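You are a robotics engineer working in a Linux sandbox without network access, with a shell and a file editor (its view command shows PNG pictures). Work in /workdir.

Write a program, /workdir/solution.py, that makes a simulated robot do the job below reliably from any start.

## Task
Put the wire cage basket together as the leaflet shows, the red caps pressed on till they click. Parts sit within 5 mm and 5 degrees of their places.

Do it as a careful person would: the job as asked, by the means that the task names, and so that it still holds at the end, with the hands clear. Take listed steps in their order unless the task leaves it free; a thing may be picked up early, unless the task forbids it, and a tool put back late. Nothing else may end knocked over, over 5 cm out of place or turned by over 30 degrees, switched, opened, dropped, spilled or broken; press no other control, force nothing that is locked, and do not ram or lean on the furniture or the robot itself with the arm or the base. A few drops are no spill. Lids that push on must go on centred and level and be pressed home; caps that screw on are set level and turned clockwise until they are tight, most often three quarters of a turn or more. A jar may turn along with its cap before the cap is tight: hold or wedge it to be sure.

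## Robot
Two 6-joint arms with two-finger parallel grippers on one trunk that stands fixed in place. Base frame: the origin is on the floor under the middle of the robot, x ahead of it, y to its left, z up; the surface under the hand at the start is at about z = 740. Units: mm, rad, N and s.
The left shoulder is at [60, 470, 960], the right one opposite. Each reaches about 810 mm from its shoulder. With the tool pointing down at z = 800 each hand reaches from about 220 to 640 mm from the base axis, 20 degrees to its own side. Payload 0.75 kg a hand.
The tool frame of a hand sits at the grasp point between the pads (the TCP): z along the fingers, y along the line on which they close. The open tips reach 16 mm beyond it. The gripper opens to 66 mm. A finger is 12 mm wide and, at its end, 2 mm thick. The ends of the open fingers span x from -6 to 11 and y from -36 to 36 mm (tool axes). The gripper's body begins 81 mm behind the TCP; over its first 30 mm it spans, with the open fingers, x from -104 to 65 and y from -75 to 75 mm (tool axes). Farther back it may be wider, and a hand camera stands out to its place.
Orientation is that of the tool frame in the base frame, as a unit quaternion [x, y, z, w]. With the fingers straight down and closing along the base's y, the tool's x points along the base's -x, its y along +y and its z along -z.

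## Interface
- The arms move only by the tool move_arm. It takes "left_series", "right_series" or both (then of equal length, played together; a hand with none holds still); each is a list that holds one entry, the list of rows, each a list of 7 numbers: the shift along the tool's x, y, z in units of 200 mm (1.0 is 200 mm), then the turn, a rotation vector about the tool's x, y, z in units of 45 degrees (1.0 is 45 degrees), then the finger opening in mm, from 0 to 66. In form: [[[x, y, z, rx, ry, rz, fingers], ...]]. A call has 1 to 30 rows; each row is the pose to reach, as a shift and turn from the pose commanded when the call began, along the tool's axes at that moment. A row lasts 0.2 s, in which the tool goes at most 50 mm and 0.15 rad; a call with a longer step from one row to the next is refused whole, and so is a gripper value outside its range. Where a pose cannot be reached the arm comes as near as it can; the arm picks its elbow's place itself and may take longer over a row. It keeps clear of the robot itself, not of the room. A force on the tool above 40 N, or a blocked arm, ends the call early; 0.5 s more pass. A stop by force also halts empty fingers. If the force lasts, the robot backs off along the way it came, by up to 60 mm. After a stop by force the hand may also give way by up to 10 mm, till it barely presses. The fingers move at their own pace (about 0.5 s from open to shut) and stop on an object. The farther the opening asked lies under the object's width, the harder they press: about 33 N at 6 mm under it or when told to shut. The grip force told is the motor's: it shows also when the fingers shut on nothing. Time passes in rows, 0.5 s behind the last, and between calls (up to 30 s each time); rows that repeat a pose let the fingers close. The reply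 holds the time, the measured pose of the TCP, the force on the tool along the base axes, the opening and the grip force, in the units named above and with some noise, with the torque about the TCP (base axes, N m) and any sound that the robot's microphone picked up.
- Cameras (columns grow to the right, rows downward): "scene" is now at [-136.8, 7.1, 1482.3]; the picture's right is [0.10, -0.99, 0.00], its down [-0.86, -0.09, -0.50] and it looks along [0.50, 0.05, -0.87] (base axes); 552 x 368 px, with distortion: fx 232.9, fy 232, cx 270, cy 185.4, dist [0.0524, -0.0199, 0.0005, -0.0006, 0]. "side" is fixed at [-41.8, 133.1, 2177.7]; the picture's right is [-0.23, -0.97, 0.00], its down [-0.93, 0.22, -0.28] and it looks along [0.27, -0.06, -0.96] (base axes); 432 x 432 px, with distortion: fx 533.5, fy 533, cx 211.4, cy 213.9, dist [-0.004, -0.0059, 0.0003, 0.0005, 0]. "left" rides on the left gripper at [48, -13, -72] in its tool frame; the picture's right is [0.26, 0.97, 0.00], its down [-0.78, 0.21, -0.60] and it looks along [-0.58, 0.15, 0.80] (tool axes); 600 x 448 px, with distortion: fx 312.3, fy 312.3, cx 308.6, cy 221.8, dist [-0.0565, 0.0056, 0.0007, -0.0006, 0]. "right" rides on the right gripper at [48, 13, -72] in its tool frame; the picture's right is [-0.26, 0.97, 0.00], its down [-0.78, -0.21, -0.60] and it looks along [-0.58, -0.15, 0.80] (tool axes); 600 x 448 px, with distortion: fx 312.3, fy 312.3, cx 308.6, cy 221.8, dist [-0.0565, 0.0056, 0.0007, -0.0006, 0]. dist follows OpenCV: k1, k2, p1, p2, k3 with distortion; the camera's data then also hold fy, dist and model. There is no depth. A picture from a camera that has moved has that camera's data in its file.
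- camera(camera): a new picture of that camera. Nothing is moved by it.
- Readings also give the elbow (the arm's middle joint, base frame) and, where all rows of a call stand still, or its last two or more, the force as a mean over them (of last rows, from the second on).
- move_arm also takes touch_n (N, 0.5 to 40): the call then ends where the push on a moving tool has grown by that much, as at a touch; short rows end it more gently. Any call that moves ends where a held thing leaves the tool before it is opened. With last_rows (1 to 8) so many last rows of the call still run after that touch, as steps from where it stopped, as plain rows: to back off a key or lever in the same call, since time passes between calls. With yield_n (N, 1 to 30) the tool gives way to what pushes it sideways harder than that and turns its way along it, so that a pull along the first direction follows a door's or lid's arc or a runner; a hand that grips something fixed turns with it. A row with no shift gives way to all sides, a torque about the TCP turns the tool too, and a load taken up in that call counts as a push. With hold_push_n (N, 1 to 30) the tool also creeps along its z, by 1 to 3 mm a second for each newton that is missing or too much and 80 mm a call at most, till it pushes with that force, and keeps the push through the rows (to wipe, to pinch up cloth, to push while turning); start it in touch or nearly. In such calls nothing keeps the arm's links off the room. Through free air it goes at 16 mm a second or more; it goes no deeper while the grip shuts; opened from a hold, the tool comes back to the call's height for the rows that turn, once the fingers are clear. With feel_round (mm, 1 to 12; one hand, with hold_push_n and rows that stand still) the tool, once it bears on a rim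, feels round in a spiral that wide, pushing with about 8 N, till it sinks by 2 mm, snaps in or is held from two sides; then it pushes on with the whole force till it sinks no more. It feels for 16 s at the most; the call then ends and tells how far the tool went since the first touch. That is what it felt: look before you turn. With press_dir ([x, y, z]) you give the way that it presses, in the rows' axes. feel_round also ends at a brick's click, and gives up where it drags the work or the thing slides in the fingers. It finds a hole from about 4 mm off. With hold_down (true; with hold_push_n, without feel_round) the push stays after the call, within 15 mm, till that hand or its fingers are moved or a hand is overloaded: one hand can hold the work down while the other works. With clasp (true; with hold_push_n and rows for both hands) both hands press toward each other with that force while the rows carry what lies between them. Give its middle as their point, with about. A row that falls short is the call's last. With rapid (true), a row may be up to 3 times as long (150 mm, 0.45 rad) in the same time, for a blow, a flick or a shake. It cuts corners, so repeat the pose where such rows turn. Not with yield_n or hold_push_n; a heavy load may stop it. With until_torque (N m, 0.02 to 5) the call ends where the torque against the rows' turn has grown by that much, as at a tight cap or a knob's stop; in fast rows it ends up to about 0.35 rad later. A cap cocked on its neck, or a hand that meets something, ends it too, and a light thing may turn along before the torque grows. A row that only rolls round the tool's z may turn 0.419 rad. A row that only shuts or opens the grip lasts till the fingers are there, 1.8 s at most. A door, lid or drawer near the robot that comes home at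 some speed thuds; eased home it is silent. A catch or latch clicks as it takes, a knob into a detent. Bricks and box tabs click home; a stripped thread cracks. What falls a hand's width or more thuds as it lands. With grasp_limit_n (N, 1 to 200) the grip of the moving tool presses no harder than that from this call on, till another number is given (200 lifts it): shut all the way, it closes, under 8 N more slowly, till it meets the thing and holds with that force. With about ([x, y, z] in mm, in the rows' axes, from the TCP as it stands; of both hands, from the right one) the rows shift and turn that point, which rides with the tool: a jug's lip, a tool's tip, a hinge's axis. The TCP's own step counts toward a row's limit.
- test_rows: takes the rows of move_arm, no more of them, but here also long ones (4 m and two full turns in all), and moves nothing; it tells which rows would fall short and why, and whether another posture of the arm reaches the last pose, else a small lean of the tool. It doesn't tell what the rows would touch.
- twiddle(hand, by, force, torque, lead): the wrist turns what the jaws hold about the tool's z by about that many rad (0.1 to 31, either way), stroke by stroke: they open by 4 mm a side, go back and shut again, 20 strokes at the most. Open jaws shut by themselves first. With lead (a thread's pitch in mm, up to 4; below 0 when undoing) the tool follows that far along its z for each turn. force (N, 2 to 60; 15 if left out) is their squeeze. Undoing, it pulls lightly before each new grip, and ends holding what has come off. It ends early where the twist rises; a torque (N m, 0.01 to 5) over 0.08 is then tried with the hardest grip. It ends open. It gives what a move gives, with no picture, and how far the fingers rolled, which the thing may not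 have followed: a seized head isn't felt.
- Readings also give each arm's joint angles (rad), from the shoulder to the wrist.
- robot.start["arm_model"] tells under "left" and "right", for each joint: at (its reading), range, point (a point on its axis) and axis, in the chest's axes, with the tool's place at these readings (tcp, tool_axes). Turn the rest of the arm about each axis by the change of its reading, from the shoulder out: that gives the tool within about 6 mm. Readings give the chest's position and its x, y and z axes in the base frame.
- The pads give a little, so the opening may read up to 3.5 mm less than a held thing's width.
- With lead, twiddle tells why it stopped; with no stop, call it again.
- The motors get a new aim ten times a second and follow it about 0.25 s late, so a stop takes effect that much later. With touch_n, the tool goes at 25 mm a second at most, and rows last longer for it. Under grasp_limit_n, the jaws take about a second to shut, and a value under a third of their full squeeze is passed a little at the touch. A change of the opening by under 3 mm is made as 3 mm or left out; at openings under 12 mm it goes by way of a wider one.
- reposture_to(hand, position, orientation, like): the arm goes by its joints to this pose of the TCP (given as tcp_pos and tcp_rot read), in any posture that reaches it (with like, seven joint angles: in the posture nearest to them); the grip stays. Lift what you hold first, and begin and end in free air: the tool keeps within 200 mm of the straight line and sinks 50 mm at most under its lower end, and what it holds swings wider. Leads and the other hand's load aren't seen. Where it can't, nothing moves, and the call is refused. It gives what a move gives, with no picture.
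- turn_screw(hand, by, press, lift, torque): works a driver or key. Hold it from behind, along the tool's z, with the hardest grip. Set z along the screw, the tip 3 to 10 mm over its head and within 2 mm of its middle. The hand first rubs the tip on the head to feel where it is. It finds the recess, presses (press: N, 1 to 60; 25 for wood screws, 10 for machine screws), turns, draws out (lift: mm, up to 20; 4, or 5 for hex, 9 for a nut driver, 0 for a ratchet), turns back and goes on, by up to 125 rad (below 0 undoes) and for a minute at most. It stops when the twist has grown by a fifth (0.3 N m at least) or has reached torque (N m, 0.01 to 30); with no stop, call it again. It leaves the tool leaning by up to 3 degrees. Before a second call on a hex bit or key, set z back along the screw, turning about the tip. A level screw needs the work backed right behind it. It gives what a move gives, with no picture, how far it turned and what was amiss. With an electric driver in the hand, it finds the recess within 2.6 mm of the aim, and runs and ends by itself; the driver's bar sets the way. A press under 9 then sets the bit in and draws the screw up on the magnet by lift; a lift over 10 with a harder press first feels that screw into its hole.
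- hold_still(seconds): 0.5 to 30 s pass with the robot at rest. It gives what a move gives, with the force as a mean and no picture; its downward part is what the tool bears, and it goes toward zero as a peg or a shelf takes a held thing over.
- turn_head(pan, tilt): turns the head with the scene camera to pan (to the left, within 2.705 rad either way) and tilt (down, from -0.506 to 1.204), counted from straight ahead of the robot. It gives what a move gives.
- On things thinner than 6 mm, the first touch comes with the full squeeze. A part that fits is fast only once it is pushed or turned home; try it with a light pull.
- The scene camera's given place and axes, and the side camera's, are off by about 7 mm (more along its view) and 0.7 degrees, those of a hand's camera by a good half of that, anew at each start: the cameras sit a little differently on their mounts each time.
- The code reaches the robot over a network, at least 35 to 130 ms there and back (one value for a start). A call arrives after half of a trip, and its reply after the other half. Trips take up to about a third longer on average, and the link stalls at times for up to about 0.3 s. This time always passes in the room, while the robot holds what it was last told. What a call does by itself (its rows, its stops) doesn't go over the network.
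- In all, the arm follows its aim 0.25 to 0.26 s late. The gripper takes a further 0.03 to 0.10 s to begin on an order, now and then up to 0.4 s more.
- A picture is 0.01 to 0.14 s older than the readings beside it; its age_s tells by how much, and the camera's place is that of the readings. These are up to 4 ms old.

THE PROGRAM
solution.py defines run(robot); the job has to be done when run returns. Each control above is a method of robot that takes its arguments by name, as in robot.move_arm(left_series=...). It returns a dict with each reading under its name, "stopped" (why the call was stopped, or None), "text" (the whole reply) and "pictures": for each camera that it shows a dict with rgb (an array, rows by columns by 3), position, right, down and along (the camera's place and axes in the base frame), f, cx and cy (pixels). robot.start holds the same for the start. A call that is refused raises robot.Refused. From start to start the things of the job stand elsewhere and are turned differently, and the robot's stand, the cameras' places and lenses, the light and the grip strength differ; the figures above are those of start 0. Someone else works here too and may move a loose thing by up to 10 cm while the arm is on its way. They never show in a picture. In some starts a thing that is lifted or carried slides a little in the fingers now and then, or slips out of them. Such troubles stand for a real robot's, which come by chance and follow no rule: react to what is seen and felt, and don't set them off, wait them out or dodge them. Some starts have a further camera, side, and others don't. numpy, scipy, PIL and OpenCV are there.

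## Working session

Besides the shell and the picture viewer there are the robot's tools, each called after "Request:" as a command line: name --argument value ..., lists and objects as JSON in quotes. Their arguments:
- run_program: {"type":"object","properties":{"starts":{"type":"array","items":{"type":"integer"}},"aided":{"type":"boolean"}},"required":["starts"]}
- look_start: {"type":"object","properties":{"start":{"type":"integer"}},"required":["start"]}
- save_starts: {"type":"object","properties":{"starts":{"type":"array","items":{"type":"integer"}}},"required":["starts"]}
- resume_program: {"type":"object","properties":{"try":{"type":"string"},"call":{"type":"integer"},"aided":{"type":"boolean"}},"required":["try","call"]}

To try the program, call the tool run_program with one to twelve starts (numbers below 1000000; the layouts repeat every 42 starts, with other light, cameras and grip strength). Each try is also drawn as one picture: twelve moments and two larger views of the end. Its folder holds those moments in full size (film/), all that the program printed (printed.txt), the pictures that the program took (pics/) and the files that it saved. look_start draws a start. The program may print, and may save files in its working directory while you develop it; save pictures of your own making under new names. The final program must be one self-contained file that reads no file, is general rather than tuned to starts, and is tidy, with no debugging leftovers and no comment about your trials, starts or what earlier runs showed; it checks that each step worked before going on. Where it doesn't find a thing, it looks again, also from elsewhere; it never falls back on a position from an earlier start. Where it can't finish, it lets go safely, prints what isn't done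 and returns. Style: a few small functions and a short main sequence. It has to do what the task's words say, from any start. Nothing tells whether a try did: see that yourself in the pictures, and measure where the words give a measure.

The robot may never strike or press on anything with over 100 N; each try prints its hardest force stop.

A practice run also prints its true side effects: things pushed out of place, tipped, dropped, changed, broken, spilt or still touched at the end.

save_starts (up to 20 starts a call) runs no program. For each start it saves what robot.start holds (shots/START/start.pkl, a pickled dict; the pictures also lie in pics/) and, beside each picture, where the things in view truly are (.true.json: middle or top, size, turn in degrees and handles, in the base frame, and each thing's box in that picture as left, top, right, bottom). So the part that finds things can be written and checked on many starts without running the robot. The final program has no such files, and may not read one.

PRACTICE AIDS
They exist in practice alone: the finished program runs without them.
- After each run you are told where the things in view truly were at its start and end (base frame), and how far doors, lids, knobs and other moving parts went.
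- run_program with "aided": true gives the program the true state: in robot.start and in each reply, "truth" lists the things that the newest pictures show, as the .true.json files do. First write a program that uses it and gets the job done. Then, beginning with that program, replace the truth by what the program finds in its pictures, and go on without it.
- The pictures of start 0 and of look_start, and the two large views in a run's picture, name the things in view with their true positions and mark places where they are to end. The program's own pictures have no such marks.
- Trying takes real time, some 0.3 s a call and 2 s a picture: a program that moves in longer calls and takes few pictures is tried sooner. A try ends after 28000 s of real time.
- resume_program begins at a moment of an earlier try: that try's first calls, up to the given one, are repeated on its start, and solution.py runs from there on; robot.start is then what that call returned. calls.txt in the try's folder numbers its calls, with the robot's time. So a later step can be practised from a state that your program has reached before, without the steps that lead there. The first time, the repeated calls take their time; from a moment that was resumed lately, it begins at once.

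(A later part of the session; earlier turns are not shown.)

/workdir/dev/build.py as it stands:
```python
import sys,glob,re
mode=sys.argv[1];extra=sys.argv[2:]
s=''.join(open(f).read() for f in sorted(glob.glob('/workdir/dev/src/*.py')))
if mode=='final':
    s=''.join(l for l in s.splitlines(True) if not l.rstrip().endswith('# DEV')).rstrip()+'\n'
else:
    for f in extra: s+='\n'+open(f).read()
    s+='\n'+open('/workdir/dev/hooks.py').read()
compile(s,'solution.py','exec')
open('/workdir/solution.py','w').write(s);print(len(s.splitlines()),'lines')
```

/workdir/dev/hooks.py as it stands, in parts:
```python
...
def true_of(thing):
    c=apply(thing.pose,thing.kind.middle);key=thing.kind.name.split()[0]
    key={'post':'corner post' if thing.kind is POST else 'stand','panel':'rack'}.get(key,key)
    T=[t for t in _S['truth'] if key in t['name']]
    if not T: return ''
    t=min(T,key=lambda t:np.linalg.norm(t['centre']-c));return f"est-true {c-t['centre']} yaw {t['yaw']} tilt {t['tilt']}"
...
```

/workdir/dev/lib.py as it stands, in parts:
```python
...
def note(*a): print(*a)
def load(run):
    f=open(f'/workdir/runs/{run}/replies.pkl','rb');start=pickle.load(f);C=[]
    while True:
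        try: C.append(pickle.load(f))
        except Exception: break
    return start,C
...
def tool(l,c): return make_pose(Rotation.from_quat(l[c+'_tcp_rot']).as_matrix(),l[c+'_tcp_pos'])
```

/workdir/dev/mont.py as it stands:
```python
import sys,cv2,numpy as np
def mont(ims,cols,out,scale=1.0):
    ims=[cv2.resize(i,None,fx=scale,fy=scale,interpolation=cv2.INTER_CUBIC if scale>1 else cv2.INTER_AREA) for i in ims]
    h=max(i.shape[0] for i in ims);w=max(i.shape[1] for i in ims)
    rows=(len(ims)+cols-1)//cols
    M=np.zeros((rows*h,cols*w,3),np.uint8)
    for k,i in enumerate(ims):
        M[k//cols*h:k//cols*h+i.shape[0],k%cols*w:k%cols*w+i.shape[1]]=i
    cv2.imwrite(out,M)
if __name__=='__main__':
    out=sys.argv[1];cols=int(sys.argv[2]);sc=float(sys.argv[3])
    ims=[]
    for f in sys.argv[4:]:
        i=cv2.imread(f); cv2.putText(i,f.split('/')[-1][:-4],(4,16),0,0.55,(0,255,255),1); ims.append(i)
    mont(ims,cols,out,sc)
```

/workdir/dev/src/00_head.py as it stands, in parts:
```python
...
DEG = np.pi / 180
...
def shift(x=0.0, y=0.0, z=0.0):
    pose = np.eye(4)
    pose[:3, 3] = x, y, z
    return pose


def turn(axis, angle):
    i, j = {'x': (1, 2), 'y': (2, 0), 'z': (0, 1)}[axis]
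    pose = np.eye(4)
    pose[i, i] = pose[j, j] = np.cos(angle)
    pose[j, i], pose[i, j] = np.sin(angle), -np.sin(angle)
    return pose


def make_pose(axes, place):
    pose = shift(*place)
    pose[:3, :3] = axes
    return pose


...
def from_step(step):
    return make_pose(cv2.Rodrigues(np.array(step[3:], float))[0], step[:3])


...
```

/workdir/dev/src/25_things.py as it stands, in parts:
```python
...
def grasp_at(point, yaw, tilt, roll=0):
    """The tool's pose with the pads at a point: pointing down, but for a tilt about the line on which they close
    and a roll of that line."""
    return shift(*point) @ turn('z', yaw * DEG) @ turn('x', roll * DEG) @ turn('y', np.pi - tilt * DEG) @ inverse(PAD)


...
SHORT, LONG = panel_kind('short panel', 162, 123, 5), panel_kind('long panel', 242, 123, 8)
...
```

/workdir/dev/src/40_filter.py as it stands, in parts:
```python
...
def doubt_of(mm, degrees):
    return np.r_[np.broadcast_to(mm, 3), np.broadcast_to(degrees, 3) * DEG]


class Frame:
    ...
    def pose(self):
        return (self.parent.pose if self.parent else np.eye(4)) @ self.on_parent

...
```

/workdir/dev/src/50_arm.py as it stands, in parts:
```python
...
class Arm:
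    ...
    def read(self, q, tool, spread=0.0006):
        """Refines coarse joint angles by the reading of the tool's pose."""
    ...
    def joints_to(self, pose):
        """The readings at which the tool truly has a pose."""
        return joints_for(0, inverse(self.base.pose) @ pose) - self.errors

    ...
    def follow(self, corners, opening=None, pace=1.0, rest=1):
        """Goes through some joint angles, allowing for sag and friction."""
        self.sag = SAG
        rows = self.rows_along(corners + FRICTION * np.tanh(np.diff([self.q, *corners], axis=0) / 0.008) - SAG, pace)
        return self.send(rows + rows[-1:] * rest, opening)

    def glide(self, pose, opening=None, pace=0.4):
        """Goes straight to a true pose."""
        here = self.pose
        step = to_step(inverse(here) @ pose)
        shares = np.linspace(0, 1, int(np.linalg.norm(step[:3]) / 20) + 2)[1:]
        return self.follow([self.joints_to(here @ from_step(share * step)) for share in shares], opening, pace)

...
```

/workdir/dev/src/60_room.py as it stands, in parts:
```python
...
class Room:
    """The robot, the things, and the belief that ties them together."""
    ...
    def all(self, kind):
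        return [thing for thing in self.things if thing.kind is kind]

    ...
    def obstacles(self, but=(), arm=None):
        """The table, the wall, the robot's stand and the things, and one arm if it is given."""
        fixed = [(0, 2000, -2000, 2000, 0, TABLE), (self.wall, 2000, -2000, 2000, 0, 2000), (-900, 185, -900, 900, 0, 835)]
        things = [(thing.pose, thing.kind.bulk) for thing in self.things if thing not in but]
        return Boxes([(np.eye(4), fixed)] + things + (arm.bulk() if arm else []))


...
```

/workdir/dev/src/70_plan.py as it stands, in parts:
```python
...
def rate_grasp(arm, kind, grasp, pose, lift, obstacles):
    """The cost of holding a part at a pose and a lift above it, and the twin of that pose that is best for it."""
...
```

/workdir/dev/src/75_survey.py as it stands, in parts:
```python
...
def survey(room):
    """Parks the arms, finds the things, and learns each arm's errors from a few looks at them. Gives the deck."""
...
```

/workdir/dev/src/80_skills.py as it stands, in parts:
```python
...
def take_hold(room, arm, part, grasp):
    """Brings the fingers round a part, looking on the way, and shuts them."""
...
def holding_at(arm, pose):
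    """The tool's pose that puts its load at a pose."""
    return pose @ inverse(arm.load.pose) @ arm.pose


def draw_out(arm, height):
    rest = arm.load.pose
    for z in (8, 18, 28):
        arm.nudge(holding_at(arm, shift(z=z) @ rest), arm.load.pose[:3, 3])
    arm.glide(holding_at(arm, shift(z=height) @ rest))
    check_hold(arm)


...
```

Request:
run_program --starts '[1,20]' --aided true

```text
start 1: the program ran to its end; ended at 682 s after 439 calls; force stops 0; side effects: none; picture: runs/013_start1/film.png
truly, at the start (base frame, mm): basket deck middle [456.0, 74.0, 774.0], turned -88.0 degrees; corner post middle [530.0, -159.0, 825.0], turned -95.0 degrees; corner post middle [524.0, -231.0, 825.0], turned -95.0 degrees; corner post middle [450.0, -152.0, 825.0], turned -95.0 degrees; corner post middle [444.0, -224.0, 825.0], turned -95.0 degrees; long wire panel middle [537.0, 411.0, 813.0], turned -94.0 degrees; long wire panel middle [472.0, 416.0, 813.0], turned -94.0 degrees; short wire panel middle [408.0, 421.0, 813.0], turned -94.0 degrees; short wire panel middle [343.0, 426.0, 813.0], turned -94.0 degrees; low wire divider middle [278.0, 431.0, 800.0], turned -94.0 degrees; post cap middle [378.0, -290.0, 749.0], turned 89.0 degrees; post cap middle [457.0, -313.0, 749.0], turned 33.0 degrees; post cap middle [625.0, -218.0, 749.0], turned -134.0 degrees; post cap middle [285.0, -40.0, 749.0], turned 16.0 degrees; post stand middle [487.0, -192.0, 755.0], turned -95.0 degrees; panel rack middle [407.0, 421.0, 765.0], turned -94.0 degrees
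truly, at the end (base frame, mm): basket deck middle [456.0, 74.0, 774.0], turned -88.0 degrees; corner post middle [372.0, -57.0, 828.0], turned -88.0 degrees; corner post middle [364.0, 199.0, 827.0], turned -90.0 degrees; corner post middle [548.0, -51.0, 827.0], turned -89.0 degrees; corner post middle [540.0, 205.0, 827.0], turned 1.0 degrees; long wire panel middle [368.0, 70.0, 833.0], turned 92.0 degrees; long wire panel middle [543.0, 77.0, 833.0], turned 92.0 degrees; short wire panel middle [453.0, 202.0, 833.0], turned -178.0 degrees; short wire panel middle [391.0, -126.0, 836.0], turned -36.0 degrees; low wire divider middle [455.0, 73.0, 820.0], turned -178.0 degrees; post cap middle [378.0, -290.0, 749.0], turned 89.0 degrees; post cap middle [457.0, -313.0, 749.0], turned 33.0 degrees; post cap middle [625.0, -218.0, 749.0], turned -134.0 degrees; post cap middle [285.0, -40.0, 749.0], turned 16.0 degrees; light switch rocker middle [786.0, 400.0, 1243.0], turned to 7.0 degrees (shut -7.0, open 7.0)
truly, parts that move: light switch rocker turns from -7 (shut) to 7 (open) degrees: 7 at the start, 7 to 7 on the way, 7 at the end

start 20: the program ran to its end; ended at 425 s after 267 calls; force stops 0; side effects: cage divider is still touched; picture: runs/013_start20/film.png
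truly, at the start (base frame, mm): basket deck middle [461.0, -63.0, 774.0], turned -89.0 degrees; corner post middle [489.0, -285.0, 825.0], turned -93.0 degrees; corner post middle [484.0, -356.0, 825.0], turned -93.0 degrees; corner post middle [409.0, -280.0, 825.0], turned -93.0 degrees; corner post middle [404.0, -352.0, 825.0], turned -93.0 degrees; long wire panel middle [560.0, 287.0, 813.0], turned -89.0 degrees; long wire panel middle [495.0, 286.0, 813.0], turned -89.0 degrees; short wire panel middle [430.0, 285.0, 813.0], turned -89.0 degrees; short wire panel middle [365.0, 284.0, 813.0], turned -89.0 degrees; low wire divider middle [300.0, 283.0, 800.0], turned -89.0 degrees; post cap middle [294.0, -272.0, 749.0], turned 64.0 degrees; post cap middle [360.0, -434.0, 749.0], turned 155.0 degrees; post cap middle [311.0, 110.0, 749.0], turned -99.0 degrees; post cap middle [284.0, -172.0, 749.0], turned -163.0 degrees; panel rack middle [429.0, 285.0, 765.0], turned -89.0 degrees; post stand middle [447.0, -318.0, 755.0], turned -93.0 degrees
truly, at the end (base frame, mm): basket deck middle [461.0, -63.0, 774.0], turned -89.0 degrees; corner post middle [375.0, -192.0, 827.0], turned 1.0 degrees; corner post middle [372.0, 65.0, 827.0], turned -89.0 degrees; corner post middle [551.0, -190.0, 827.0], turned 91.0 degrees; corner post middle [548.0, 66.0, 827.0], turned -179.0 degrees; long wire panel middle [560.0, 287.0, 813.0], turned -89.0 degrees; long wire panel middle [495.0, 286.0, 813.0], turned -89.0 degrees; short wire panel middle [430.0, 285.0, 813.0], turned -89.0 degrees; short wire panel middle [365.0, 284.0, 813.0], turned -89.0 degrees; low wire divider middle [461.0, -62.0, 820.0], turned -179.0 degrees; post cap middle [294.0, -272.0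, 749.0], turned 64.0 degrees; post cap middle [360.0, -434.0, 749.0], turned 155.0 degrees; post cap middle [311.0, 110.0, 749.0], turned -99.0 degrees; post cap middle [284.0, -172.0, 749.0], turned -163.0 degrees; post stand middle [444.0, -319.0, 755.0], turned -94.0 degrees; leaflet middle [689.0, -25.0, 873.0], turned -90.0 degrees
truly, parts that move: light switch rocker turns from -7 (shut) to 7 (open) degrees: 7 at the start, 7 to 7 on the way, 7 at the end
t recent call last):
  File "solution.py", line 1257, in run
    try: _run(_Tap(robot))
         ~~~~^^^^^^^^^^^^^
  File "solution.py", line 1226, in run
    arm=fetch(room,part,seat);insert(room,arm,seat);park(room,arm);room.look()
                              ~~~~~~^^^^^^^^^^^^^^^
  File "solution.py", line 1213, in insert
    note('press', force, seat.offset(part) / doubt_of(1, 1), r[arm.side + '_mean force'], r[arm.side + '_wrist_torque'], (arm.q - arm.aim) * 1000)  # DEV
                                                             ~^^^^^^^^^^^^^^^^^^^^^^^^^^
KeyError: 'left_mean force'
```

```bash
cd /workdir; grep -vE " look |lower|press " runs/013_start1/log.txt | sed -n '19,$p' | tr -s ' ' | cut -c1-170
```

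```text
[37 64s] plan post 0.20 right at 0,125 lean 40 roll 0 tilt 40
[43 73s] settle 1 [ 0.6 -0.5 -0.6 -0.6 0.2 0.1]
[44 74s] gripped 27.50
[49 80s] tight route right -3.87
[57 94s] settle 4 [-0.5 -0.3 1.3 0.2 -0.2 0.1]
[58 94s] hover [ 0.5 0. 28.2 0.3 0.1 -0.1] sd [0.3 0.5 0.3 0.5]
[59 96s] settle 1 [-0.7 -0.4 -0.8 0.3 -0.2 -0.5]
[60 96s] hover [ 0.6 -0.7 26.9 0.2 0.3 0.5] sd [0.3 0.5 0.3 0.5]
[66 102s] entered True [-0.8 -0.2 1.3 0.2 0. -0.2] est-true [-2. -1.9 -0.2] yaw -88.0 tilt 1
[72 110s] placed [-1.8 0.1 -0.2 0.1 0.2 -0.8] est-true [-1.5 -2.6 0.3] yaw -88.0 tilt 0
[75 119s] plan post 7.57 [('right', 'at 0,125 lean 30 roll 0 tilt 30'), ('left', 'at 0,80 lean 80 roll 0 tilt 80')] [330. 0. 940.]
[82 130s] settle 2 [-0.5 0.2 -0.4 0.3 -0.3 0.3]
[83 131s] gripped 27.50
[94 149s] settle 0 [-0.5 -0.5 0.8 -0.3 0.4 -0.1]
[95 150s] gripped 27.30
[98 157s] tight route left -2.22
[105 179s] settle 1 [ 0.1 -0.5 1.6 -0. -0.5 0.1]
[106 179s] hover [ 0.7 0. 28.2 0.5 -0.1 -0. ] sd [0.6 0.5 0.6 0.5]
[111 184s] settle 5 [-0.5 0.3 -1. 0.1 0.2 0.1]
[112 184s] hover [-0.2 -0.7 27.1 -0.3 0.1 -0.2] sd [0.5 0.5 0.5 0.5]
[118 190s] entered True [ 0.9 0.1 -0.4 -0. -0.1 0.2] est-true [-0.2 -1.3 -0.9] yaw 2.0 tilt 0
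[124 198s] placed [ 0.7 -0.6 -0.8 -0. -0.1 -0.2] est-true [-0.3 -0.6 -0.2] yaw 2.0 tilt 0
[127 208s] plan post 0.00 right at 0,125 lean 20 roll 0 tilt 20
[133 217s] settle 1 [ 0.3 0.3 1.7 0.2 -0.3 0.1]
[134 219s] gripped 27.50
[144 234s] settle 1 [ 0.4 0.3 1.2 -0. -0.1 -0.1]
[145 234s] hover [-0.2 0.4 28.7 0.1 0. 0.1] sd [0.3 0.4 0.3 0.4]
[148 237s] settle 3 [-0.5 0.1 1.2 0.1 -0.1 -0.1]
[149 237s] hover [-0.2 -0.2 24.4 0.1 0.2 0.1] sd [0.3 0.4 0.3 0.4]
[154 243s] entered True [-0.3 -0. 1.7 0.2 0.3 -0.5] est-true [-2. -1.2 -0.8] yaw -88.0 tilt 1
[160 251s] placed [-2.6 0.2 -0.9 -0. 0.4 0.4] est-true [-1.5 -2.4 -0.4] yaw -88.0 tilt 0
[163 260s] plan post 1.36 right at 0,125 lean 70 roll 0 tilt 70
[168 268s] settle 0 [-0.5 0.6 0.7 0.4 0.2 0.1]
[169 269s] gripped 27.30
[184 292s] settle 5 [ 0.6 -1.2 -0.3 -0.4 -0.6 0.1]
[185 292s] hover [ 1.3 0.3 30.8 0.5 -0.4 0. ] sd [0.4 0.3 0.4 0.3]
[186 294s] settle 1 [ 0.7 0.5 1.6 0.2 -0.5 -0.2]
[187 294s] hover [-0.7 1. 24.3 0.5 0.2 0.2] sd [0.4 0.3 0.4 0.3]
[192 298s] entered True [0.6 0.8 0.7 0.2 0.1 0.1] est-true [-1.1 -0.8 0.2] yaw -88.0 tilt 0
[198 307s] placed [ 0. 1. 2. -0.1 0.2 0. ] est-true [-1.6 -0.1 2.5] yaw -89.0 tilt 0
[201 317s] plan divider 4.31 left at 65,94 lean 38 roll -12 tilt -35
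[207 327s] settle 1 [ 0.2 0.3 -0.1 0.3 0.1 -0. ]
[208 328s] gripped 4.00
[223 351s] settle 5 [ 0.6 0.2 0.5 0.6 -0.1 0. ]
[224 351s] hover [ 0.6 -0.1 43.2 0.5 -0.1 0. ] sd [0.3 0.6 0.3 0.6]
[227 354s] settle 3 [-0.1 0. -0.3 0.2 0.4 -0.1]
[228 354s] hover [-0.1 -0.3 40.1 0.2 0.4 0.1] sd [0.3 0.5 0.3 0.6]
[234 361s] entered True [ 0.2 -0. -0. -0. -0.2 0. ] est-true [-1. -0.4 -1. ] yaw -178.0 tilt 1
[240 369s] placed [ 0.3 -0.1 -2. 0. 0.2 -0.5] est-true [-1.3 -0.3 -2. ] yaw -178.0 tilt 1
[244 381s] plan short panel 5.83 left at -63,120 lean 36 roll -36 tilt 0
[251 392s] settle 2 [-0.4 -0.4 0.6 -0.2 0.1 0. ]
[252 393s] gripped 4.00
[266 417s] settle 4 [-0. -0. 0.3 -0. 0. 0.1]
[267 417s] hover [ -0. -0. 132.7 -0. 0. -0. ] sd [4.1 2.5 4.1 4.2]
[273 424s] settle 5 [-0.2 -0.3 -0.4 -0.2 -0.1 -0.1]
[274 424s] hover [ -0.2 -0.3 129.4 -0.2 -0.1 0.2] sd [4.1 2.5 4.1 4.2]
[288 442s] entered True [ 1.8 2.1 -0.2 0.3 -0.4 0. ] est-true [66.7 67.6 -9.7] yaw -41.0 tilt 81
[294 451s] placed [ 1.2 -0.4 -3.7 -0. -0.5 -0.1] est-true [65.4 70.7 -6.3] yaw -36.0 tilt 89
[297 461s] plan short panel 0.30 left at 0,109 lean 8 roll 0 tilt -8
[304 472s] settle 2 [-0.3 -1. -0.2 0.1 0. -0. ]
[305 473s] gripped 5.80
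[318 494s] settle 4 [0.6 0.1 0.7 0.1 0.1 0.2]
[319 494s] hover [ 0.4 0.1 132.3 0.2 0.2 -0.2] sd [0.4 0.4 0.4 0.6]
[320 496s] settle 1 [-0.6 0.5 -0.9 0.1 0.2 -0.1]
[321 496s] hover [ -0.5 0.5 129.8 0.1 0.2 0.1] sd [0.4 0.4 0.4 0.6]
[333 511s] entered True [-0.6 1. -0.3 0. -0.2 0.1] est-true [-1.3 0. 0.3] yaw -178.0 tilt 0
[339 519s] placed [-1.2 0.7 -1.4 1.3 0.1 -0.1] est-true [-1. -0.3 -0.8] yaw -178.0 tilt 1
[342 530s] plan long panel 2.34 left at 46,120 lean 27 roll -24 tilt -11
[349 542s] settle 2 [ 0.2 -0.1 0.8 0.1 0.2 -0.1]
[350 543s] gripped 3.80
[365 571s] settle 5 [ 0.4 -0.6 1.9 -0.5 -0.4 0. ]
[366 571s] hover [ 1.1 0.5 131. 0.5 -0.7 0. ] sd [0.5 0.3 0.4 0.3]
[370 576s] settle 4 [-0.6 -0.5 -0.8 0.2 0.3 -0.2]
[371 576s] hover [ 0.8 -0.3 129.4 -0.2 0. 0.2] sd [0.5 0.3 0.4 0.3]
[384 592s] entered True [ 1.5 -0.4 -1.1 0.3 -0.1 0.3] est-true [-0.7 -1.8 -0.6] yaw 92.0 tilt 1
[390 600s] placed [ 0.6 0.3 -1.2 -0. 0.1 0.1] est-true [-1.8 -1.6 -0.7] yaw 92.0 tilt 0
[393 610s] plan long panel 1.60 left at 0,109 lean 0 roll 0 tilt 0
[398 618s] settle 0 [ 0.9 -0.8 -0.4 0.1 0.2 -0.2]
[399 620s] gripped 5.90
[413 644s] settle 4 [-0. -0.5 0.9 -0.2 -0.2 0. ]
[414 644s] hover [ 0.5 -0.3 132. 0.1 -0.2 0. ] sd [0.6 0.5 0.4 0.5]
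[418 649s] settle 4 [ 0.6 -0.2 0.2 -0.4 -0.3 -0.1]
[419 649s] hover [ 0.2 0.5 128.7 0.3 -0.5 0.1] sd [0.6 0.5 0.4 0.5]
[430 664s] entered True [-0. -0.1 0.2 0.1 -0.1 -0.1] est-true [-2.3 -0.4 -0.2] yaw 92.0 tilt 0
[436 672s] placed [-0.1 0.3 -0.9 0.1 -0.1 -0.1] est-true [-2.8 -0.3 -0.3] yaw 92.0 tilt 1
[439 682s] END wall 797.11 cpu 25.13
```

View /workdir/runs/013_start1/film.png

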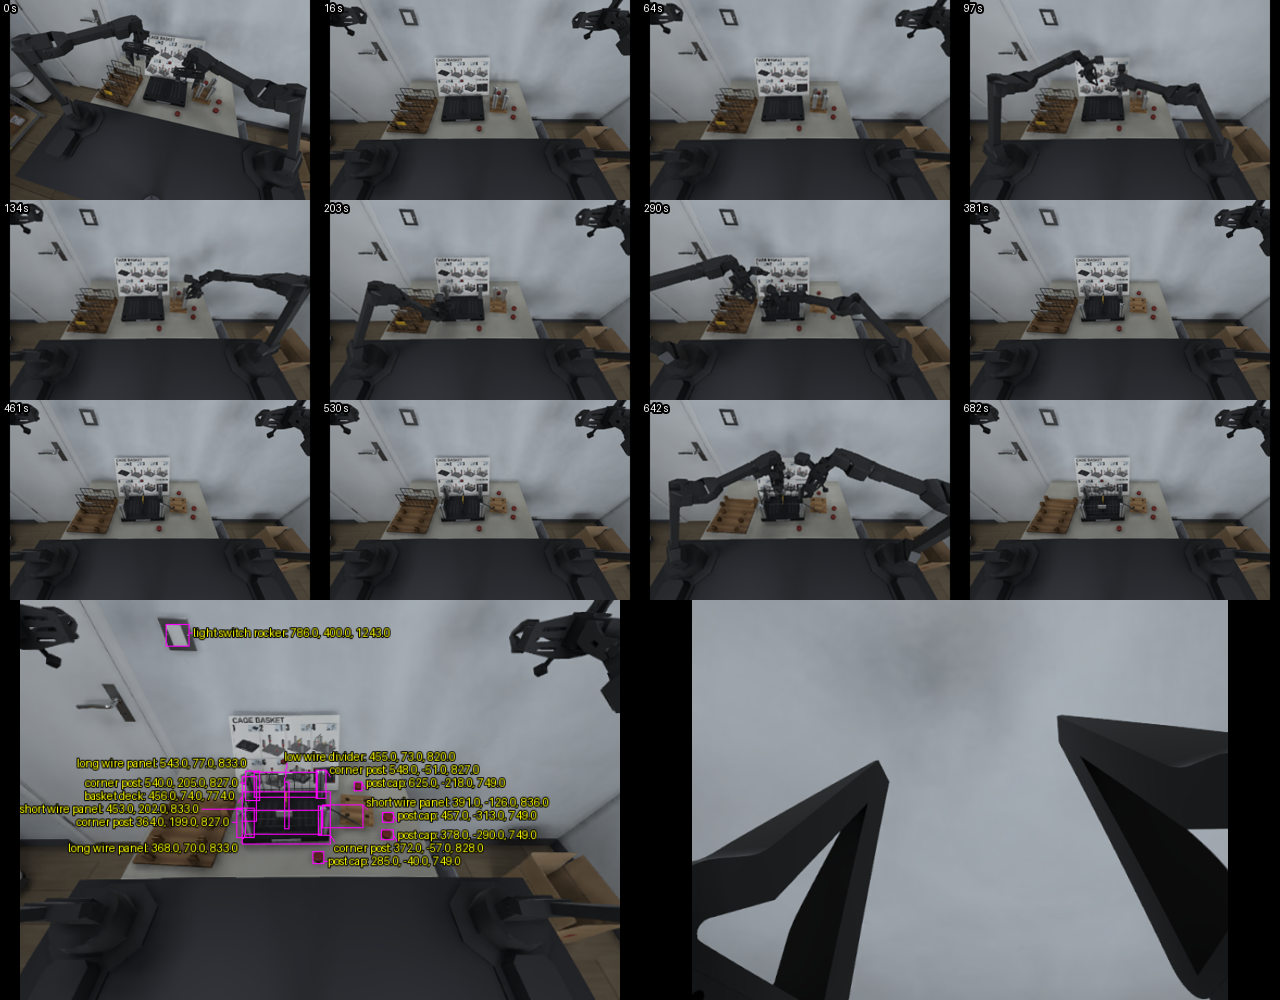

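```bash
cd /workdir; grep -E "^\[(24[5-9]|25|26)" runs/013_start1/log.txt | tr -s ' ' | cut -c1-200; cat > dev/t1.py <<'E'
exec(open('/workdir/dev/lib.py').read())
s,C=load(sys.argv[1]);last={}
for k,(n,kw,r) in enumerate(C,1):
    if isinstance(r,str): continue
    t=r.get('truth',[]);t=t['things'] if isinstance(t,dict) else t
    o=[]
    for x in t:
        if 'centre' in x and 'switch' not in x['name']:
            key=(x['name'],tuple(x['centre']),x.get('yaw'),x.get('tilt'))
            if key not in last: last[key]=1;o.append(f"{x['name'][:12]} {[int(v) for v in x['centre']]} y{x.get('yaw')} t{x.get('tilt')}")
    if o and int(sys.argv[2])<=k<=int(sys.argv[3]): print(k,n[:4],' | '.join(o))
E
python3 dev/t1.py 013_start1 200 275; python3 dev/t1.py 013_start1 345 375; ls runs/013_start1/o02[4-6]*; python3 dev/mont.py /tmp/m.png 2 1 runs/013_start1/o0248.jpg runs/013_start1/o0257.jpg runs/013_start1/o0213.jpg runs/013_start1/o0355.jpg
```

```text
[26 34s] look right m7 de0:291/57 ra1:65/75 st2:63/55 le3:64/89 di4:25/65 sh5:27/46 sh6:21/53 lo7:15/54 lo8:17/55 po9:96/78 po10:106/72 po11:85/77 po12:91/77
[246 387s] look left m5 de0:128/56 ra1:61/89 sh5:218/63 sh6:33/76 lo7:29/38 po9:72/66
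[248 388s] look left m2 de0:51/57 ra1:49/91 sh5:204/57 sh6:16/25 po9:51/70
[251 392s] settle 2 [-0.4 -0.4 0.6 -0.2 0.1 0. ]
[252 393s] gripped 4.00
[257 399s] look left m3 ra1:42/82 sh5:46/65(d6) sh6:39/44
[260 406s] look left m9 de0:166/72 st2:80/68 di4:56/40 sh5:52/9(d3) po11:99/73
[260 406s] look left m9 de0:166/72 st2:80/68 di4:56/40 po10:99/73
[262 412s] look right m6 de0:285/47 ra1:41/53 le3:50/87 di4:111/37 sh5:244/10(d6) sh6:19/44 lo7:17/44 lo8:15/67 po9:31/34 po10:14/78 po11:134/63 po12:111/81
[262 412s] look right m4 de0:285/47 ra1:41/53 le3:50/87 di4:111/37 sh5:21/40 lo6:17/45 lo7:15/67 po8:28/33 po9:14/78 po10:134/63 po11:111/81
[266 417s] settle 4 [-0. -0. 0.3 -0. 0. 0.1]
[267 417s] look right m4 de0:284/45 ra1:41/57 le3:49/87 di4:111/39 sh5:233/11(d6) sh6:19/44 lo7:17/42 lo8:15/56 po9:20/30 po10:14/75 po11:134/66 po12:111/82
[267 417s] look right m2 de0:284/45 ra1:41/57 le3:49/88 di4:111/39 sh5:18/46 lo6:17/43 lo7:15/56 po8:22/31 po9:14/75 po10:134/66 po11:111/82
[267 417s] hover [ -0. -0. 132.7 -0. 0. -0. ] sd [4.1 2.5 4.1 4.2]
208 move low wire div [277, 431, 800] y-94.0 t1
209 move low wire div [277, 429, 807] y-94.0 t1
210 move low wire div [277, 429, 817] y-95.0 t2
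211 move low wire div [278, 428, 826] y-94.0 t2
212 move low wire div [279, 427, 848] y-94.0 t2
214 move low wire div [453, 70, 871] y-179.0 t2
216 move low wire div [454, 69, 871] y-179.0 t2
218 move low wire div [454, 72, 864] y-178.0 t1
219 move low wire div [454, 74, 864] y-178.0 t0
221 move low wire div [455, 74, 864] y-178.0 t0
225 move low wire div [457, 75, 861] y-178.0 t0
226 move low wire div [455, 75, 861] y-178.0 t0
227 move low wire div [455, 74, 861] y-178.0 t0
229 move low wire div [456, 74, 855] y-178.0 t0
230 move low wire div [456, 74, 850] y-178.0 t1
231 move low wire div [456, 73, 845] y-178.0 t1
232 move low wire div [454, 74, 828] y-178.0 t1
233 move low wire div [455, 73, 821] y-178.0 t1
235 move low wire div [455, 73, 820] y-178.0 t0
236 move low wire div [455, 74, 820] y-178.0 t0
238 move low wire div [455, 73, 820] y-178.0 t1
253 move short wire p [343, 427, 820] y-94.0 t1
254 move short wire p [343, 428, 829] y-94.0 t2
255 move short wire p [343, 428, 838] y-95.0 t2
256 move short wire p [344, 428, 860] y-95.0 t2
258 move short wire p [418, -87, 957] y-19.0 t34
259 move short wire p [419, -88, 958] y-19.0 t34
263 move short wire p [419, -85, 940] y-19.0 t34
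264 move short wire p [421, -87, 946] y-19.0 t34
265 move short wire p [419, -84, 946] y-19.0 t34
266 move short wire p [421, -86, 949] y-19.0 t34
268 move short wire p [422, -87, 951] y-19.0 t34
269 move short wire p [422, -87, 950] y-19.0 t34
270 move short wire p [421, -87, 950] y-19.0 t34
271 move short wire p [421, -85, 945] y-19.0 t34
272 move short wire p [421, -86, 946] y-19.0 t34
275 move short wire p [421, -87, 942] y-19.0 t34
351 move long wire pa [471, 415, 817] y-94.0 t2
352 move long wire pa [471, 414, 830] y-94.0 t3
353 move long wire pa [473, 413, 842] y-94.0 t3
354 move long wire pa [473, 413, 859] y-94.0 t3
356 move long wire pa [405, 247, 1104] y47.0 t24
357 move long wire pa [539, 75, 976] y91.0 t0
359 move long wire pa [540, 75, 976] y92.0 t0
361 move long wire pa [543, 74, 965] y91.0 t1
362 move long wire pa [543, 77, 962] y91.0 t1
363 move long wire pa [544, 77, 962] y92.0 t1
365 move long wire pa [543, 77, 964] y92.0 t1
367 move long wire pa [541, 78, 959] y92.0 t1
368 move long wire pa [542, 75, 964] y91.0 t0
369 move long wire pa [541, 78, 962] y92.0 t0
370 move long wire pa [543, 77, 963] y92.0 t0
372 move long wire pa [544, 76, 963] y92.0 t1
373 move long wire pa [542, 77, 958] y91.0 t1
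374 move long wire pa [543, 77, 953] y92.0 t1
375 move corner post [540, 205, 828] y2.0 t1 | long wire pa [543, 78, 942] y92.0 t1
runs/013_start1/o0240.jpg
runs/013_start1/o0244.jpg
runs/013_start1/o0246.jpg
runs/013_start1/o0248.jpg
runs/013_start1/o0257.jpg
runs/013_start1/o0260.jpg
runs/013_start1/o0262.jpg
runs/013_start1/o0267.jpg
```

View /tmp/m.png

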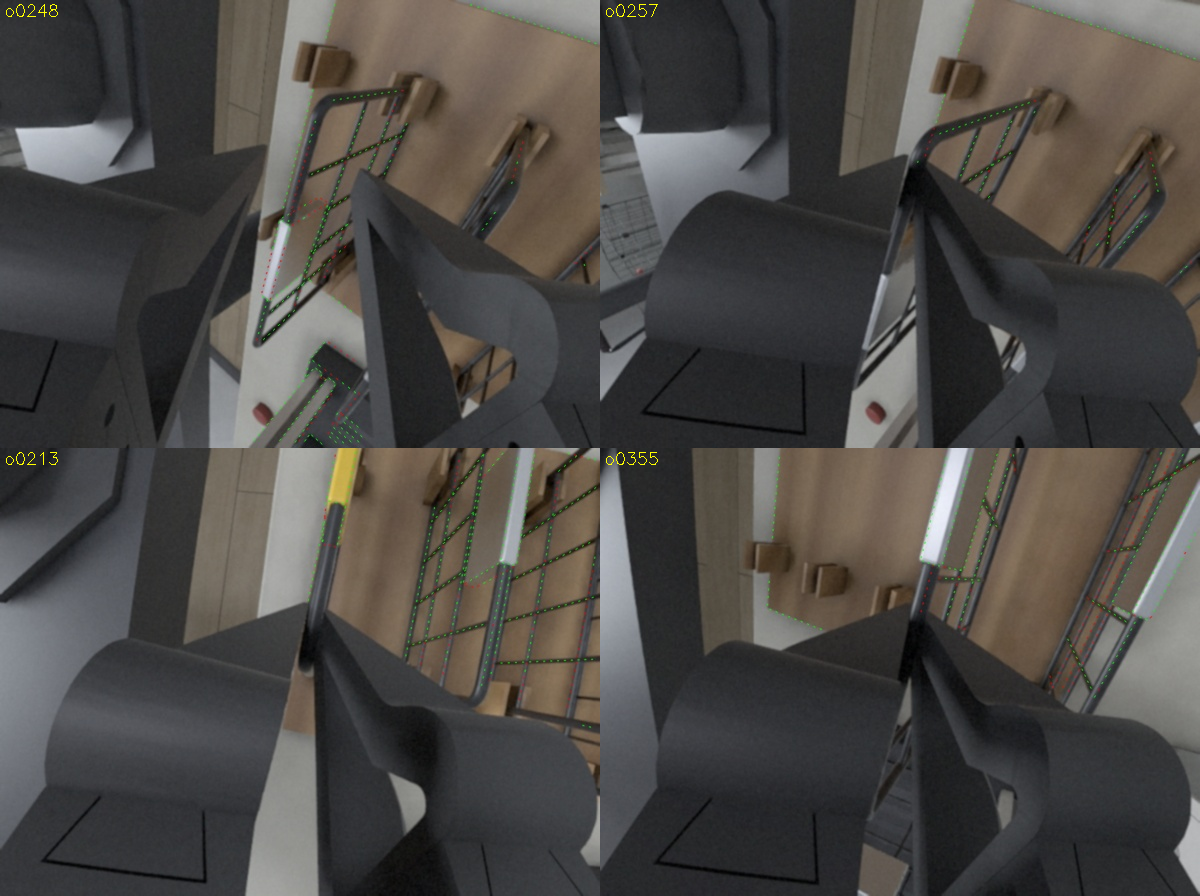

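```bash
cd /workdir/dev; cat > ex9.py <<'E'
def run(robot):
    room=Room(robot);deck=survey(room);arm=room.arms[0];part=room.all(SHORT)[0]
    g=grasp_at((-62.8,0,120.5),0,0,-36)
    c,tw=rate_grasp(arm,SHORT,g,part.pose,50,room.obstacles([part]))
    take_hold(room,arm,part,tw@g);draw_out(arm,50)
    def rep(s):
        note(s,true_of(part),'est yaw',np.arctan2(part.pose[1,0],part.pose[0,0])/DEG,'tilt',np.arccos(part.pose[2,2])/DEG,arm.width)
    rep('out');arm.glide(shift(z=130)@arm.pose);rep('up')
    r=robot.hold_still(seconds=10);note(r['text']);rep('still')
    P0=part.pose;q0=arm.q;P1=shift(440,0,P0[2,3])@turn('z',np.pi/2)@make_pose(P0[:3,:3],(0,0,0));q1=arm.joints_to(holding_at(arm,P1))
    note(q0/DEG,q1/DEG)
    for pace in (0.3,0.3,0.5,0.5,0.8,0.8,0.8,1,1):
        for q in (q1,q0):
            arm.follow([q],None,pace);rep(f'pace {pace}')
E
python3 build.py dev ex9.py; python3 - <<'E'
exec(open('/workdir/dev/lib.py').read())
s,C=load('013_start1');n,kw,r=C[257];print(r['text']);T=tool(C[255][2],'left')
for row in kw['left_series'][0][::2]: print((T@from_step(np.array(row[:6])*doubt_of(200,45)))[:3,3],end=' ')
E
```

```text
1283 lines
time: 405.6
left_tcp_pos: [399.2, -48.9, 1042.8]
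left_tcp_rot: [-0.019, 0.947, -0.32, 0.011]
left_contact_force: [-5.7, 6.9, -3.6]
left_wrist_torque: [0.1, 0.07, 0.01]
left_grip_width: 4.1
left_grip_force: 28.9
left_joint angles: [0.874, 0.606, 0.0, 0.867, 0.408, 1.152, 0.845]
left_elbow: [201.1, 300.9, 1172.9]
right_tcp_pos: [471.2, -469.4, 1346.1]
right_tcp_rot: [-0.001, 0.747, -0.002, 0.665]
right_contact_force: [1.3, 0.5, 1.0]
right_wrist_torque: [0.02, 0.03, 0.01]
right_grip_width: 66.0
right_grip_force: 0.1
right_joint angles: [0.003, -0.414, 0.0, 1.606, -0.009, 0.496, 0.002]
right_elbow: [-6.1, -469.9, 1259.0]
left joints allow a turn about the tool's z of: [3.84, -2.094]
chest position: [-0.1, 0.1, 960.0]
chest axes: [[1.0, 0.0, 0.0], [0.0, 1.0, 0.0], [0.0, 0.0, 1.0]]
head pan, tilt: [0.0, 0.852]
[346.2 483.  940.8] [311.3 481.6 996.3] [ 265.3  479.9 1042.9] [ 262.   465.5 1062.1] [ 305.6  431.9 1063.7] [ 344.7  389.4 1066.1] [ 377.4  339.1 1069.5] [ 401.9  283.1 1073.8] [ 417.2  223.6 1079.1] [ 423.3  162.7 1085.1] [ 420.2  102.4 1091.9] [ 408.9   44.5 1099.2] [ 390.2   -9.9 1106.8] [ 396.9  -41.5 1069.1] [ 405.   -50.2 1042. ] 
```

Request:
run_program --starts '[1,20,0,3]' --aided true

```text
start 1: the program ran to its end; ended at 214 s after 74 calls; force stops 0; side effects: cage right is still touched; picture: runs/014_start1/film.png
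truly, at the start (base frame, mm): basket deck middle [456.0, 74.0, 774.0], turned -88.0 degrees; corner post middle [530.0, -159.0, 825.0], turned -95.0 degrees; corner post middle [524.0, -231.0, 825.0], turned -95.0 degrees; corner post middle [450.0, -152.0, 825.0], turned -95.0 degrees; corner post middle [444.0, -224.0, 825.0], turned -95.0 degrees; long wire panel middle [537.0, 411.0, 813.0], turned -94.0 degrees; long wire panel middle [472.0, 416.0, 813.0], turned -94.0 degrees; short wire panel middle [408.0, 421.0, 813.0], turned -94.0 degrees; short wire panel middle [343.0, 426.0, 813.0], turned -94.0 degrees; low wire divider middle [278.0, 431.0, 800.0], turned -94.0 degrees; post cap middle [378.0, -290.0, 749.0], turned 89.0 degrees; post cap middle [457.0, -313.0, 749.0], turned 33.0 degrees; post cap middle [625.0, -218.0, 749.0], turned -134.0 degrees; post cap middle [285.0, -40.0, 749.0], turned 16.0 degrees; post stand middle [487.0, -192.0, 755.0], turned -95.0 degrees; panel rack middle [407.0, 421.0, 765.0], turned -94.0 degrees
truly, at the end (base frame, mm): basket deck middle [456.0, 74.0, 774.0], turned -88.0 degrees; corner post middle [530.0, -159.0, 825.0], turned -95.0 degrees; corner post middle [524.0, -231.0, 825.0], turned -95.0 degrees; corner post middle [450.0, -152.0, 825.0], turned -95.0 degrees; corner post middle [444.0, -224.0, 825.0], turned -95.0 degrees; long wire panel middle [537.0, 411.0, 813.0], turned -94.0 degrees; long wire panel middle [472.0, 416.0, 813.0], turned -94.0 degrees; short wire panel middle [408.0, 421.0, 813.0], turned -94.0 degrees; short wire panel middle [346.0, 432.0, 989.0], turned -97.0 degrees; low wire divider middle [278.0, 431.0, 800.0], turned -94.0 degrees; post cap middle [378.0,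 -290.0, 749.0], turned 89.0 degrees; post cap middle [457.0, -313.0, 749.0], turned 33.0 degrees; post cap middle [625.0, -218.0, 749.0], turned -134.0 degrees; post cap middle [285.0, -40.0, 749.0], turned 16.0 degrees; panel rack middle [407.0, 421.0, 765.0], turned -94.0 degrees
truly, parts that move: light switch rocker turns from -7 (shut) to 7 (open) degrees: 7 at the start, 7 to 7 on the way, 7 at the end

start 20: the program ran to its end; ended at 213 s after 75 calls; force stops 0; side effects: cage right is still touched; picture: runs/014_start20/film.png
truly, at the start (base frame, mm): basket deck middle [461.0, -63.0, 774.0], turned -89.0 degrees; corner post middle [489.0, -285.0, 825.0], turned -93.0 degrees; corner post middle [484.0, -356.0, 825.0], turned -93.0 degrees; corner post middle [409.0, -280.0, 825.0], turned -93.0 degrees; corner post middle [404.0, -352.0, 825.0], turned -93.0 degrees; long wire panel middle [560.0, 287.0, 813.0], turned -89.0 degrees; long wire panel middle [495.0, 286.0, 813.0], turned -89.0 degrees; short wire panel middle [430.0, 285.0, 813.0], turned -89.0 degrees; short wire panel middle [365.0, 284.0, 813.0], turned -89.0 degrees; low wire divider middle [300.0, 283.0, 800.0], turned -89.0 degrees; post cap middle [294.0, -272.0, 749.0], turned 64.0 degrees; post cap middle [360.0, -434.0, 749.0], turned 155.0 degrees; post cap middle [311.0, 110.0, 749.0], turned -99.0 degrees; post cap middle [284.0, -172.0, 749.0], turned -163.0 degrees; panel rack middle [429.0, 285.0, 765.0], turned -89.0 degrees; post stand middle [447.0, -318.0, 755.0], turned -93.0 degrees
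truly, at the end (base frame, mm): basket deck middle [461.0, -63.0, 774.0], turned -89.0 degrees; corner post middle [489.0, -285.0, 825.0], turned -93.0 degrees; corner post middle [484.0, -356.0, 825.0], turned -93.0 degrees; corner post middle [409.0, -280.0, 825.0], turned -93.0 degrees; corner post middle [404.0, -352.0, 825.0], turned -93.0 degrees; long wire panel middle [560.0, 287.0, 813.0], turned -89.0 degrees; long wire panel middle [495.0, 286.0, 813.0], turned -89.0 degrees; short wire panel middle [430.0, 285.0, 813.0], turned -89.0 degrees; short wire panel middle [359.0, 300.0, 974.0], turned -97.0 degrees; low wire divider middle [300.0, 283.0, 800.0], turned -89.0 degrees; post cap middle [294.0, -272.0, 749.0], turned 64.0 degrees; post cap middle [360.0, -434.0, 749.0], turned 155.0 degrees; post cap middle [311.0, 110.0, 749.0], turned -99.0 degrees; post cap middle [284.0, -172.0, 749.0], turned -163.0 degrees; panel rack middle [429.0, 285.0, 765.0], turned -89.0 degrees
truly, parts that move: light switch rocker turns from -7 (shut) to 7 (open) degrees: 7 at the start, 7 to 7 on the way, 7 at the end

start 0: the program ran to its end; ended at 78 s after 47 calls; force stops 0; side effects: cage right is still touched; picture: runs/014_start0/film.png
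truly, at the start (base frame, mm): basket deck middle [438.0, 8.0, 774.0], turned -90.0 degrees; corner post middle [518.0, -288.0, 825.0], turned -82.0 degrees; corner post middle [527.0, -359.0, 825.0], turned -82.0 degrees; corner post middle [438.0, -298.0, 825.0], turned -82.0 degrees; corner post middle [448.0, -370.0, 825.0], turned -82.0 degrees; long wire panel middle [561.0, 325.0, 813.0], turned -90.0 degrees; long wire panel middle [496.0, 325.0, 813.0], turned -90.0 degrees; short wire panel middle [431.0, 326.0, 813.0], turned -90.0 degrees; short wire panel middle [366.0, 326.0, 813.0], turned -90.0 degrees; low wire divider middle [301.0, 326.0, 800.0], turned -90.0 degrees; post cap middle [446.0, -193.0, 749.0], turned 41.0 degrees; post cap middle [278.0, -258.0, 749.0], turned 125.0 degrees; post cap middle [277.0, -46.0, 749.0], turned -138.0 degrees; post cap middle [372.0, -446.0, 749.0], turned 6.0 degrees; panel rack middle [430.0, 326.0, 765.0], turned -90.0 degrees; post stand middle [483.0, -329.0, 755.0], turned -82.0 degrees
truly, at the end (base frame, mm): basket deck middle [438.0, 8.0, 774.0], turned -90.0 degrees; corner post middle [518.0, -288.0, 825.0], turned -82.0 degrees; corner post middle [527.0, -359.0, 825.0], turned -82.0 degrees; corner post middle [438.0, -298.0, 825.0], turned -82.0 degrees; corner post middle [448.0, -370.0, 825.0], turned -82.0 degrees; long wire panel middle [561.0, 325.0, 813.0], turned -90.0 degrees; long wire panel middle [496.0, 325.0, 813.0], turned -90.0 degrees; short wire panel middle [431.0, 326.0, 813.0], turned -90.0 degrees; short wire panel middle [366.0, 327.0, 860.0], turned -91.0 degrees; low wire divider middle [301.0, 326.0, 800.0], turned -90.0 degrees; post cap middle [446.0, -193.0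, 749.0], turned 41.0 degrees; post cap middle [278.0, -258.0, 749.0], turned 125.0 degrees; post cap middle [277.0, -46.0, 749.0], turned -138.0 degrees; post cap middle [372.0, -446.0, 749.0], turned 6.0 degrees; panel rack middle [430.0, 326.0, 765.0], turned -90.0 degrees
truly, parts that move: light switch rocker turns from -7 (shut) to 7 (open) degrees: 7 at the start, 7 to 7 on the way, 7 at the end
  ~~~~~~~~~^^^^^^^^^^^^^^^^^^^^^^^
  File "solution.py", line 692, in glide
    return self.follow([self.joints_to(here @ from_step(share * step)) for share in shares], opening, pace)
           ~~~~~~~~~~~^^^^^^^^^^^^^^^^^^^^^^^^^^^^^^^^^^^^^^^^^^^^^^^^^^^^^^^^^^^^^^^^^^^^^^^^^^^^^^^^^^^^^
  File "solution.py", line 684, in follow
    rows = self.rows_along(corners + FRICTION * np.tanh(np.diff([self.q, *corners], axis=0) / 0.008) - SAG, pace)
  File "solution.py", line 673, in rows_along
    raise Trouble(f'out of the {self.side} arm\'s reach')
<run_path>.Trouble: out of the left arm's reach

start 3: the program ran to its end; ended at 216 s after 74 calls; force stops 0; side effects: cage right is still touched; picture: runs/014_start3/film.png
truly, at the start (base frame, mm): basket deck middle [430.0, -25.0, 774.0], turned -90.0 degrees; corner post middle [547.0, -293.0, 825.0], turned -89.0 degrees; corner post middle [548.0, -365.0, 825.0], turned -89.0 degrees; corner post middle [467.0, -294.0, 825.0], turned -89.0 degrees; corner post middle [468.0, -366.0, 825.0], turned -89.0 degrees; long wire panel middle [538.0, 271.0, 813.0], turned -99.0 degrees; long wire panel middle [474.0, 281.0, 813.0], turned -99.0 degrees; short wire panel middle [409.0, 291.0, 813.0], turned -99.0 degrees; short wire panel middle [345.0, 300.0, 813.0], turned -99.0 degrees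; low wire divider middle [281.0, 310.0, 800.0], turned -99.0 degrees; post cap middle [274.0, -155.0, 749.0], turned 79.0 degrees; post cap middle [362.0, -236.0, 749.0], turned -63.0 degrees; post cap middle [332.0, -327.0, 749.0], turned 2.0 degrees; post cap middle [506.0, -222.0, 749.0], turned 16.0 degrees; panel rack middle [409.0, 291.0, 765.0], turned -99.0 degrees; post stand middle [508.0, -330.0, 755.0], turned -89.0 degrees
truly, at the end (base frame, mm): basket deck middle [430.0, -25.0, 774.0], turned -90.0 degrees; corner post middle [547.0, -293.0, 825.0], turned -89.0 degrees; corner post middle [548.0, -365.0, 825.0], turned -89.0 degrees; corner post middle [467.0, -294.0, 825.0], turned -89.0 degrees; corner post middle [468.0, -366.0, 825.0], turned -89.0 degrees; long wire panel middle [538.0, 271.0, 813.0], turned -99.0 degrees; long wire panel middle [474.0, 281.0, 813.0], turned -99.0 degrees; short wire panel middle [410.0, 291.0, 813.0], turned -99.0 degrees; short wire panel middle [349.0, 306.0, 984.0], turned -101.0 degrees; low wire divider middle [281.0, 311.0, 800.0], turned -99.0 degrees; post cap middle [274.0, -155.0, 749.0], turned 79.0 degrees; post cap middle [362.0, -236.0, 749.0], turned -63.0 degrees; post cap middle [332.0, -327.0, 749.0], turned 2.0 degrees; post cap middle [506.0, -222.0, 749.0], turned 16.0 degrees; panel rack middle [409.0, 291.0, 765.0], turned -99.0 degrees
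truly, parts that move: light switch rocker turns from -7 (shut) to 7 (open) degrees: 7 at the start, 7 to 7 on the way, 7 at the end
```

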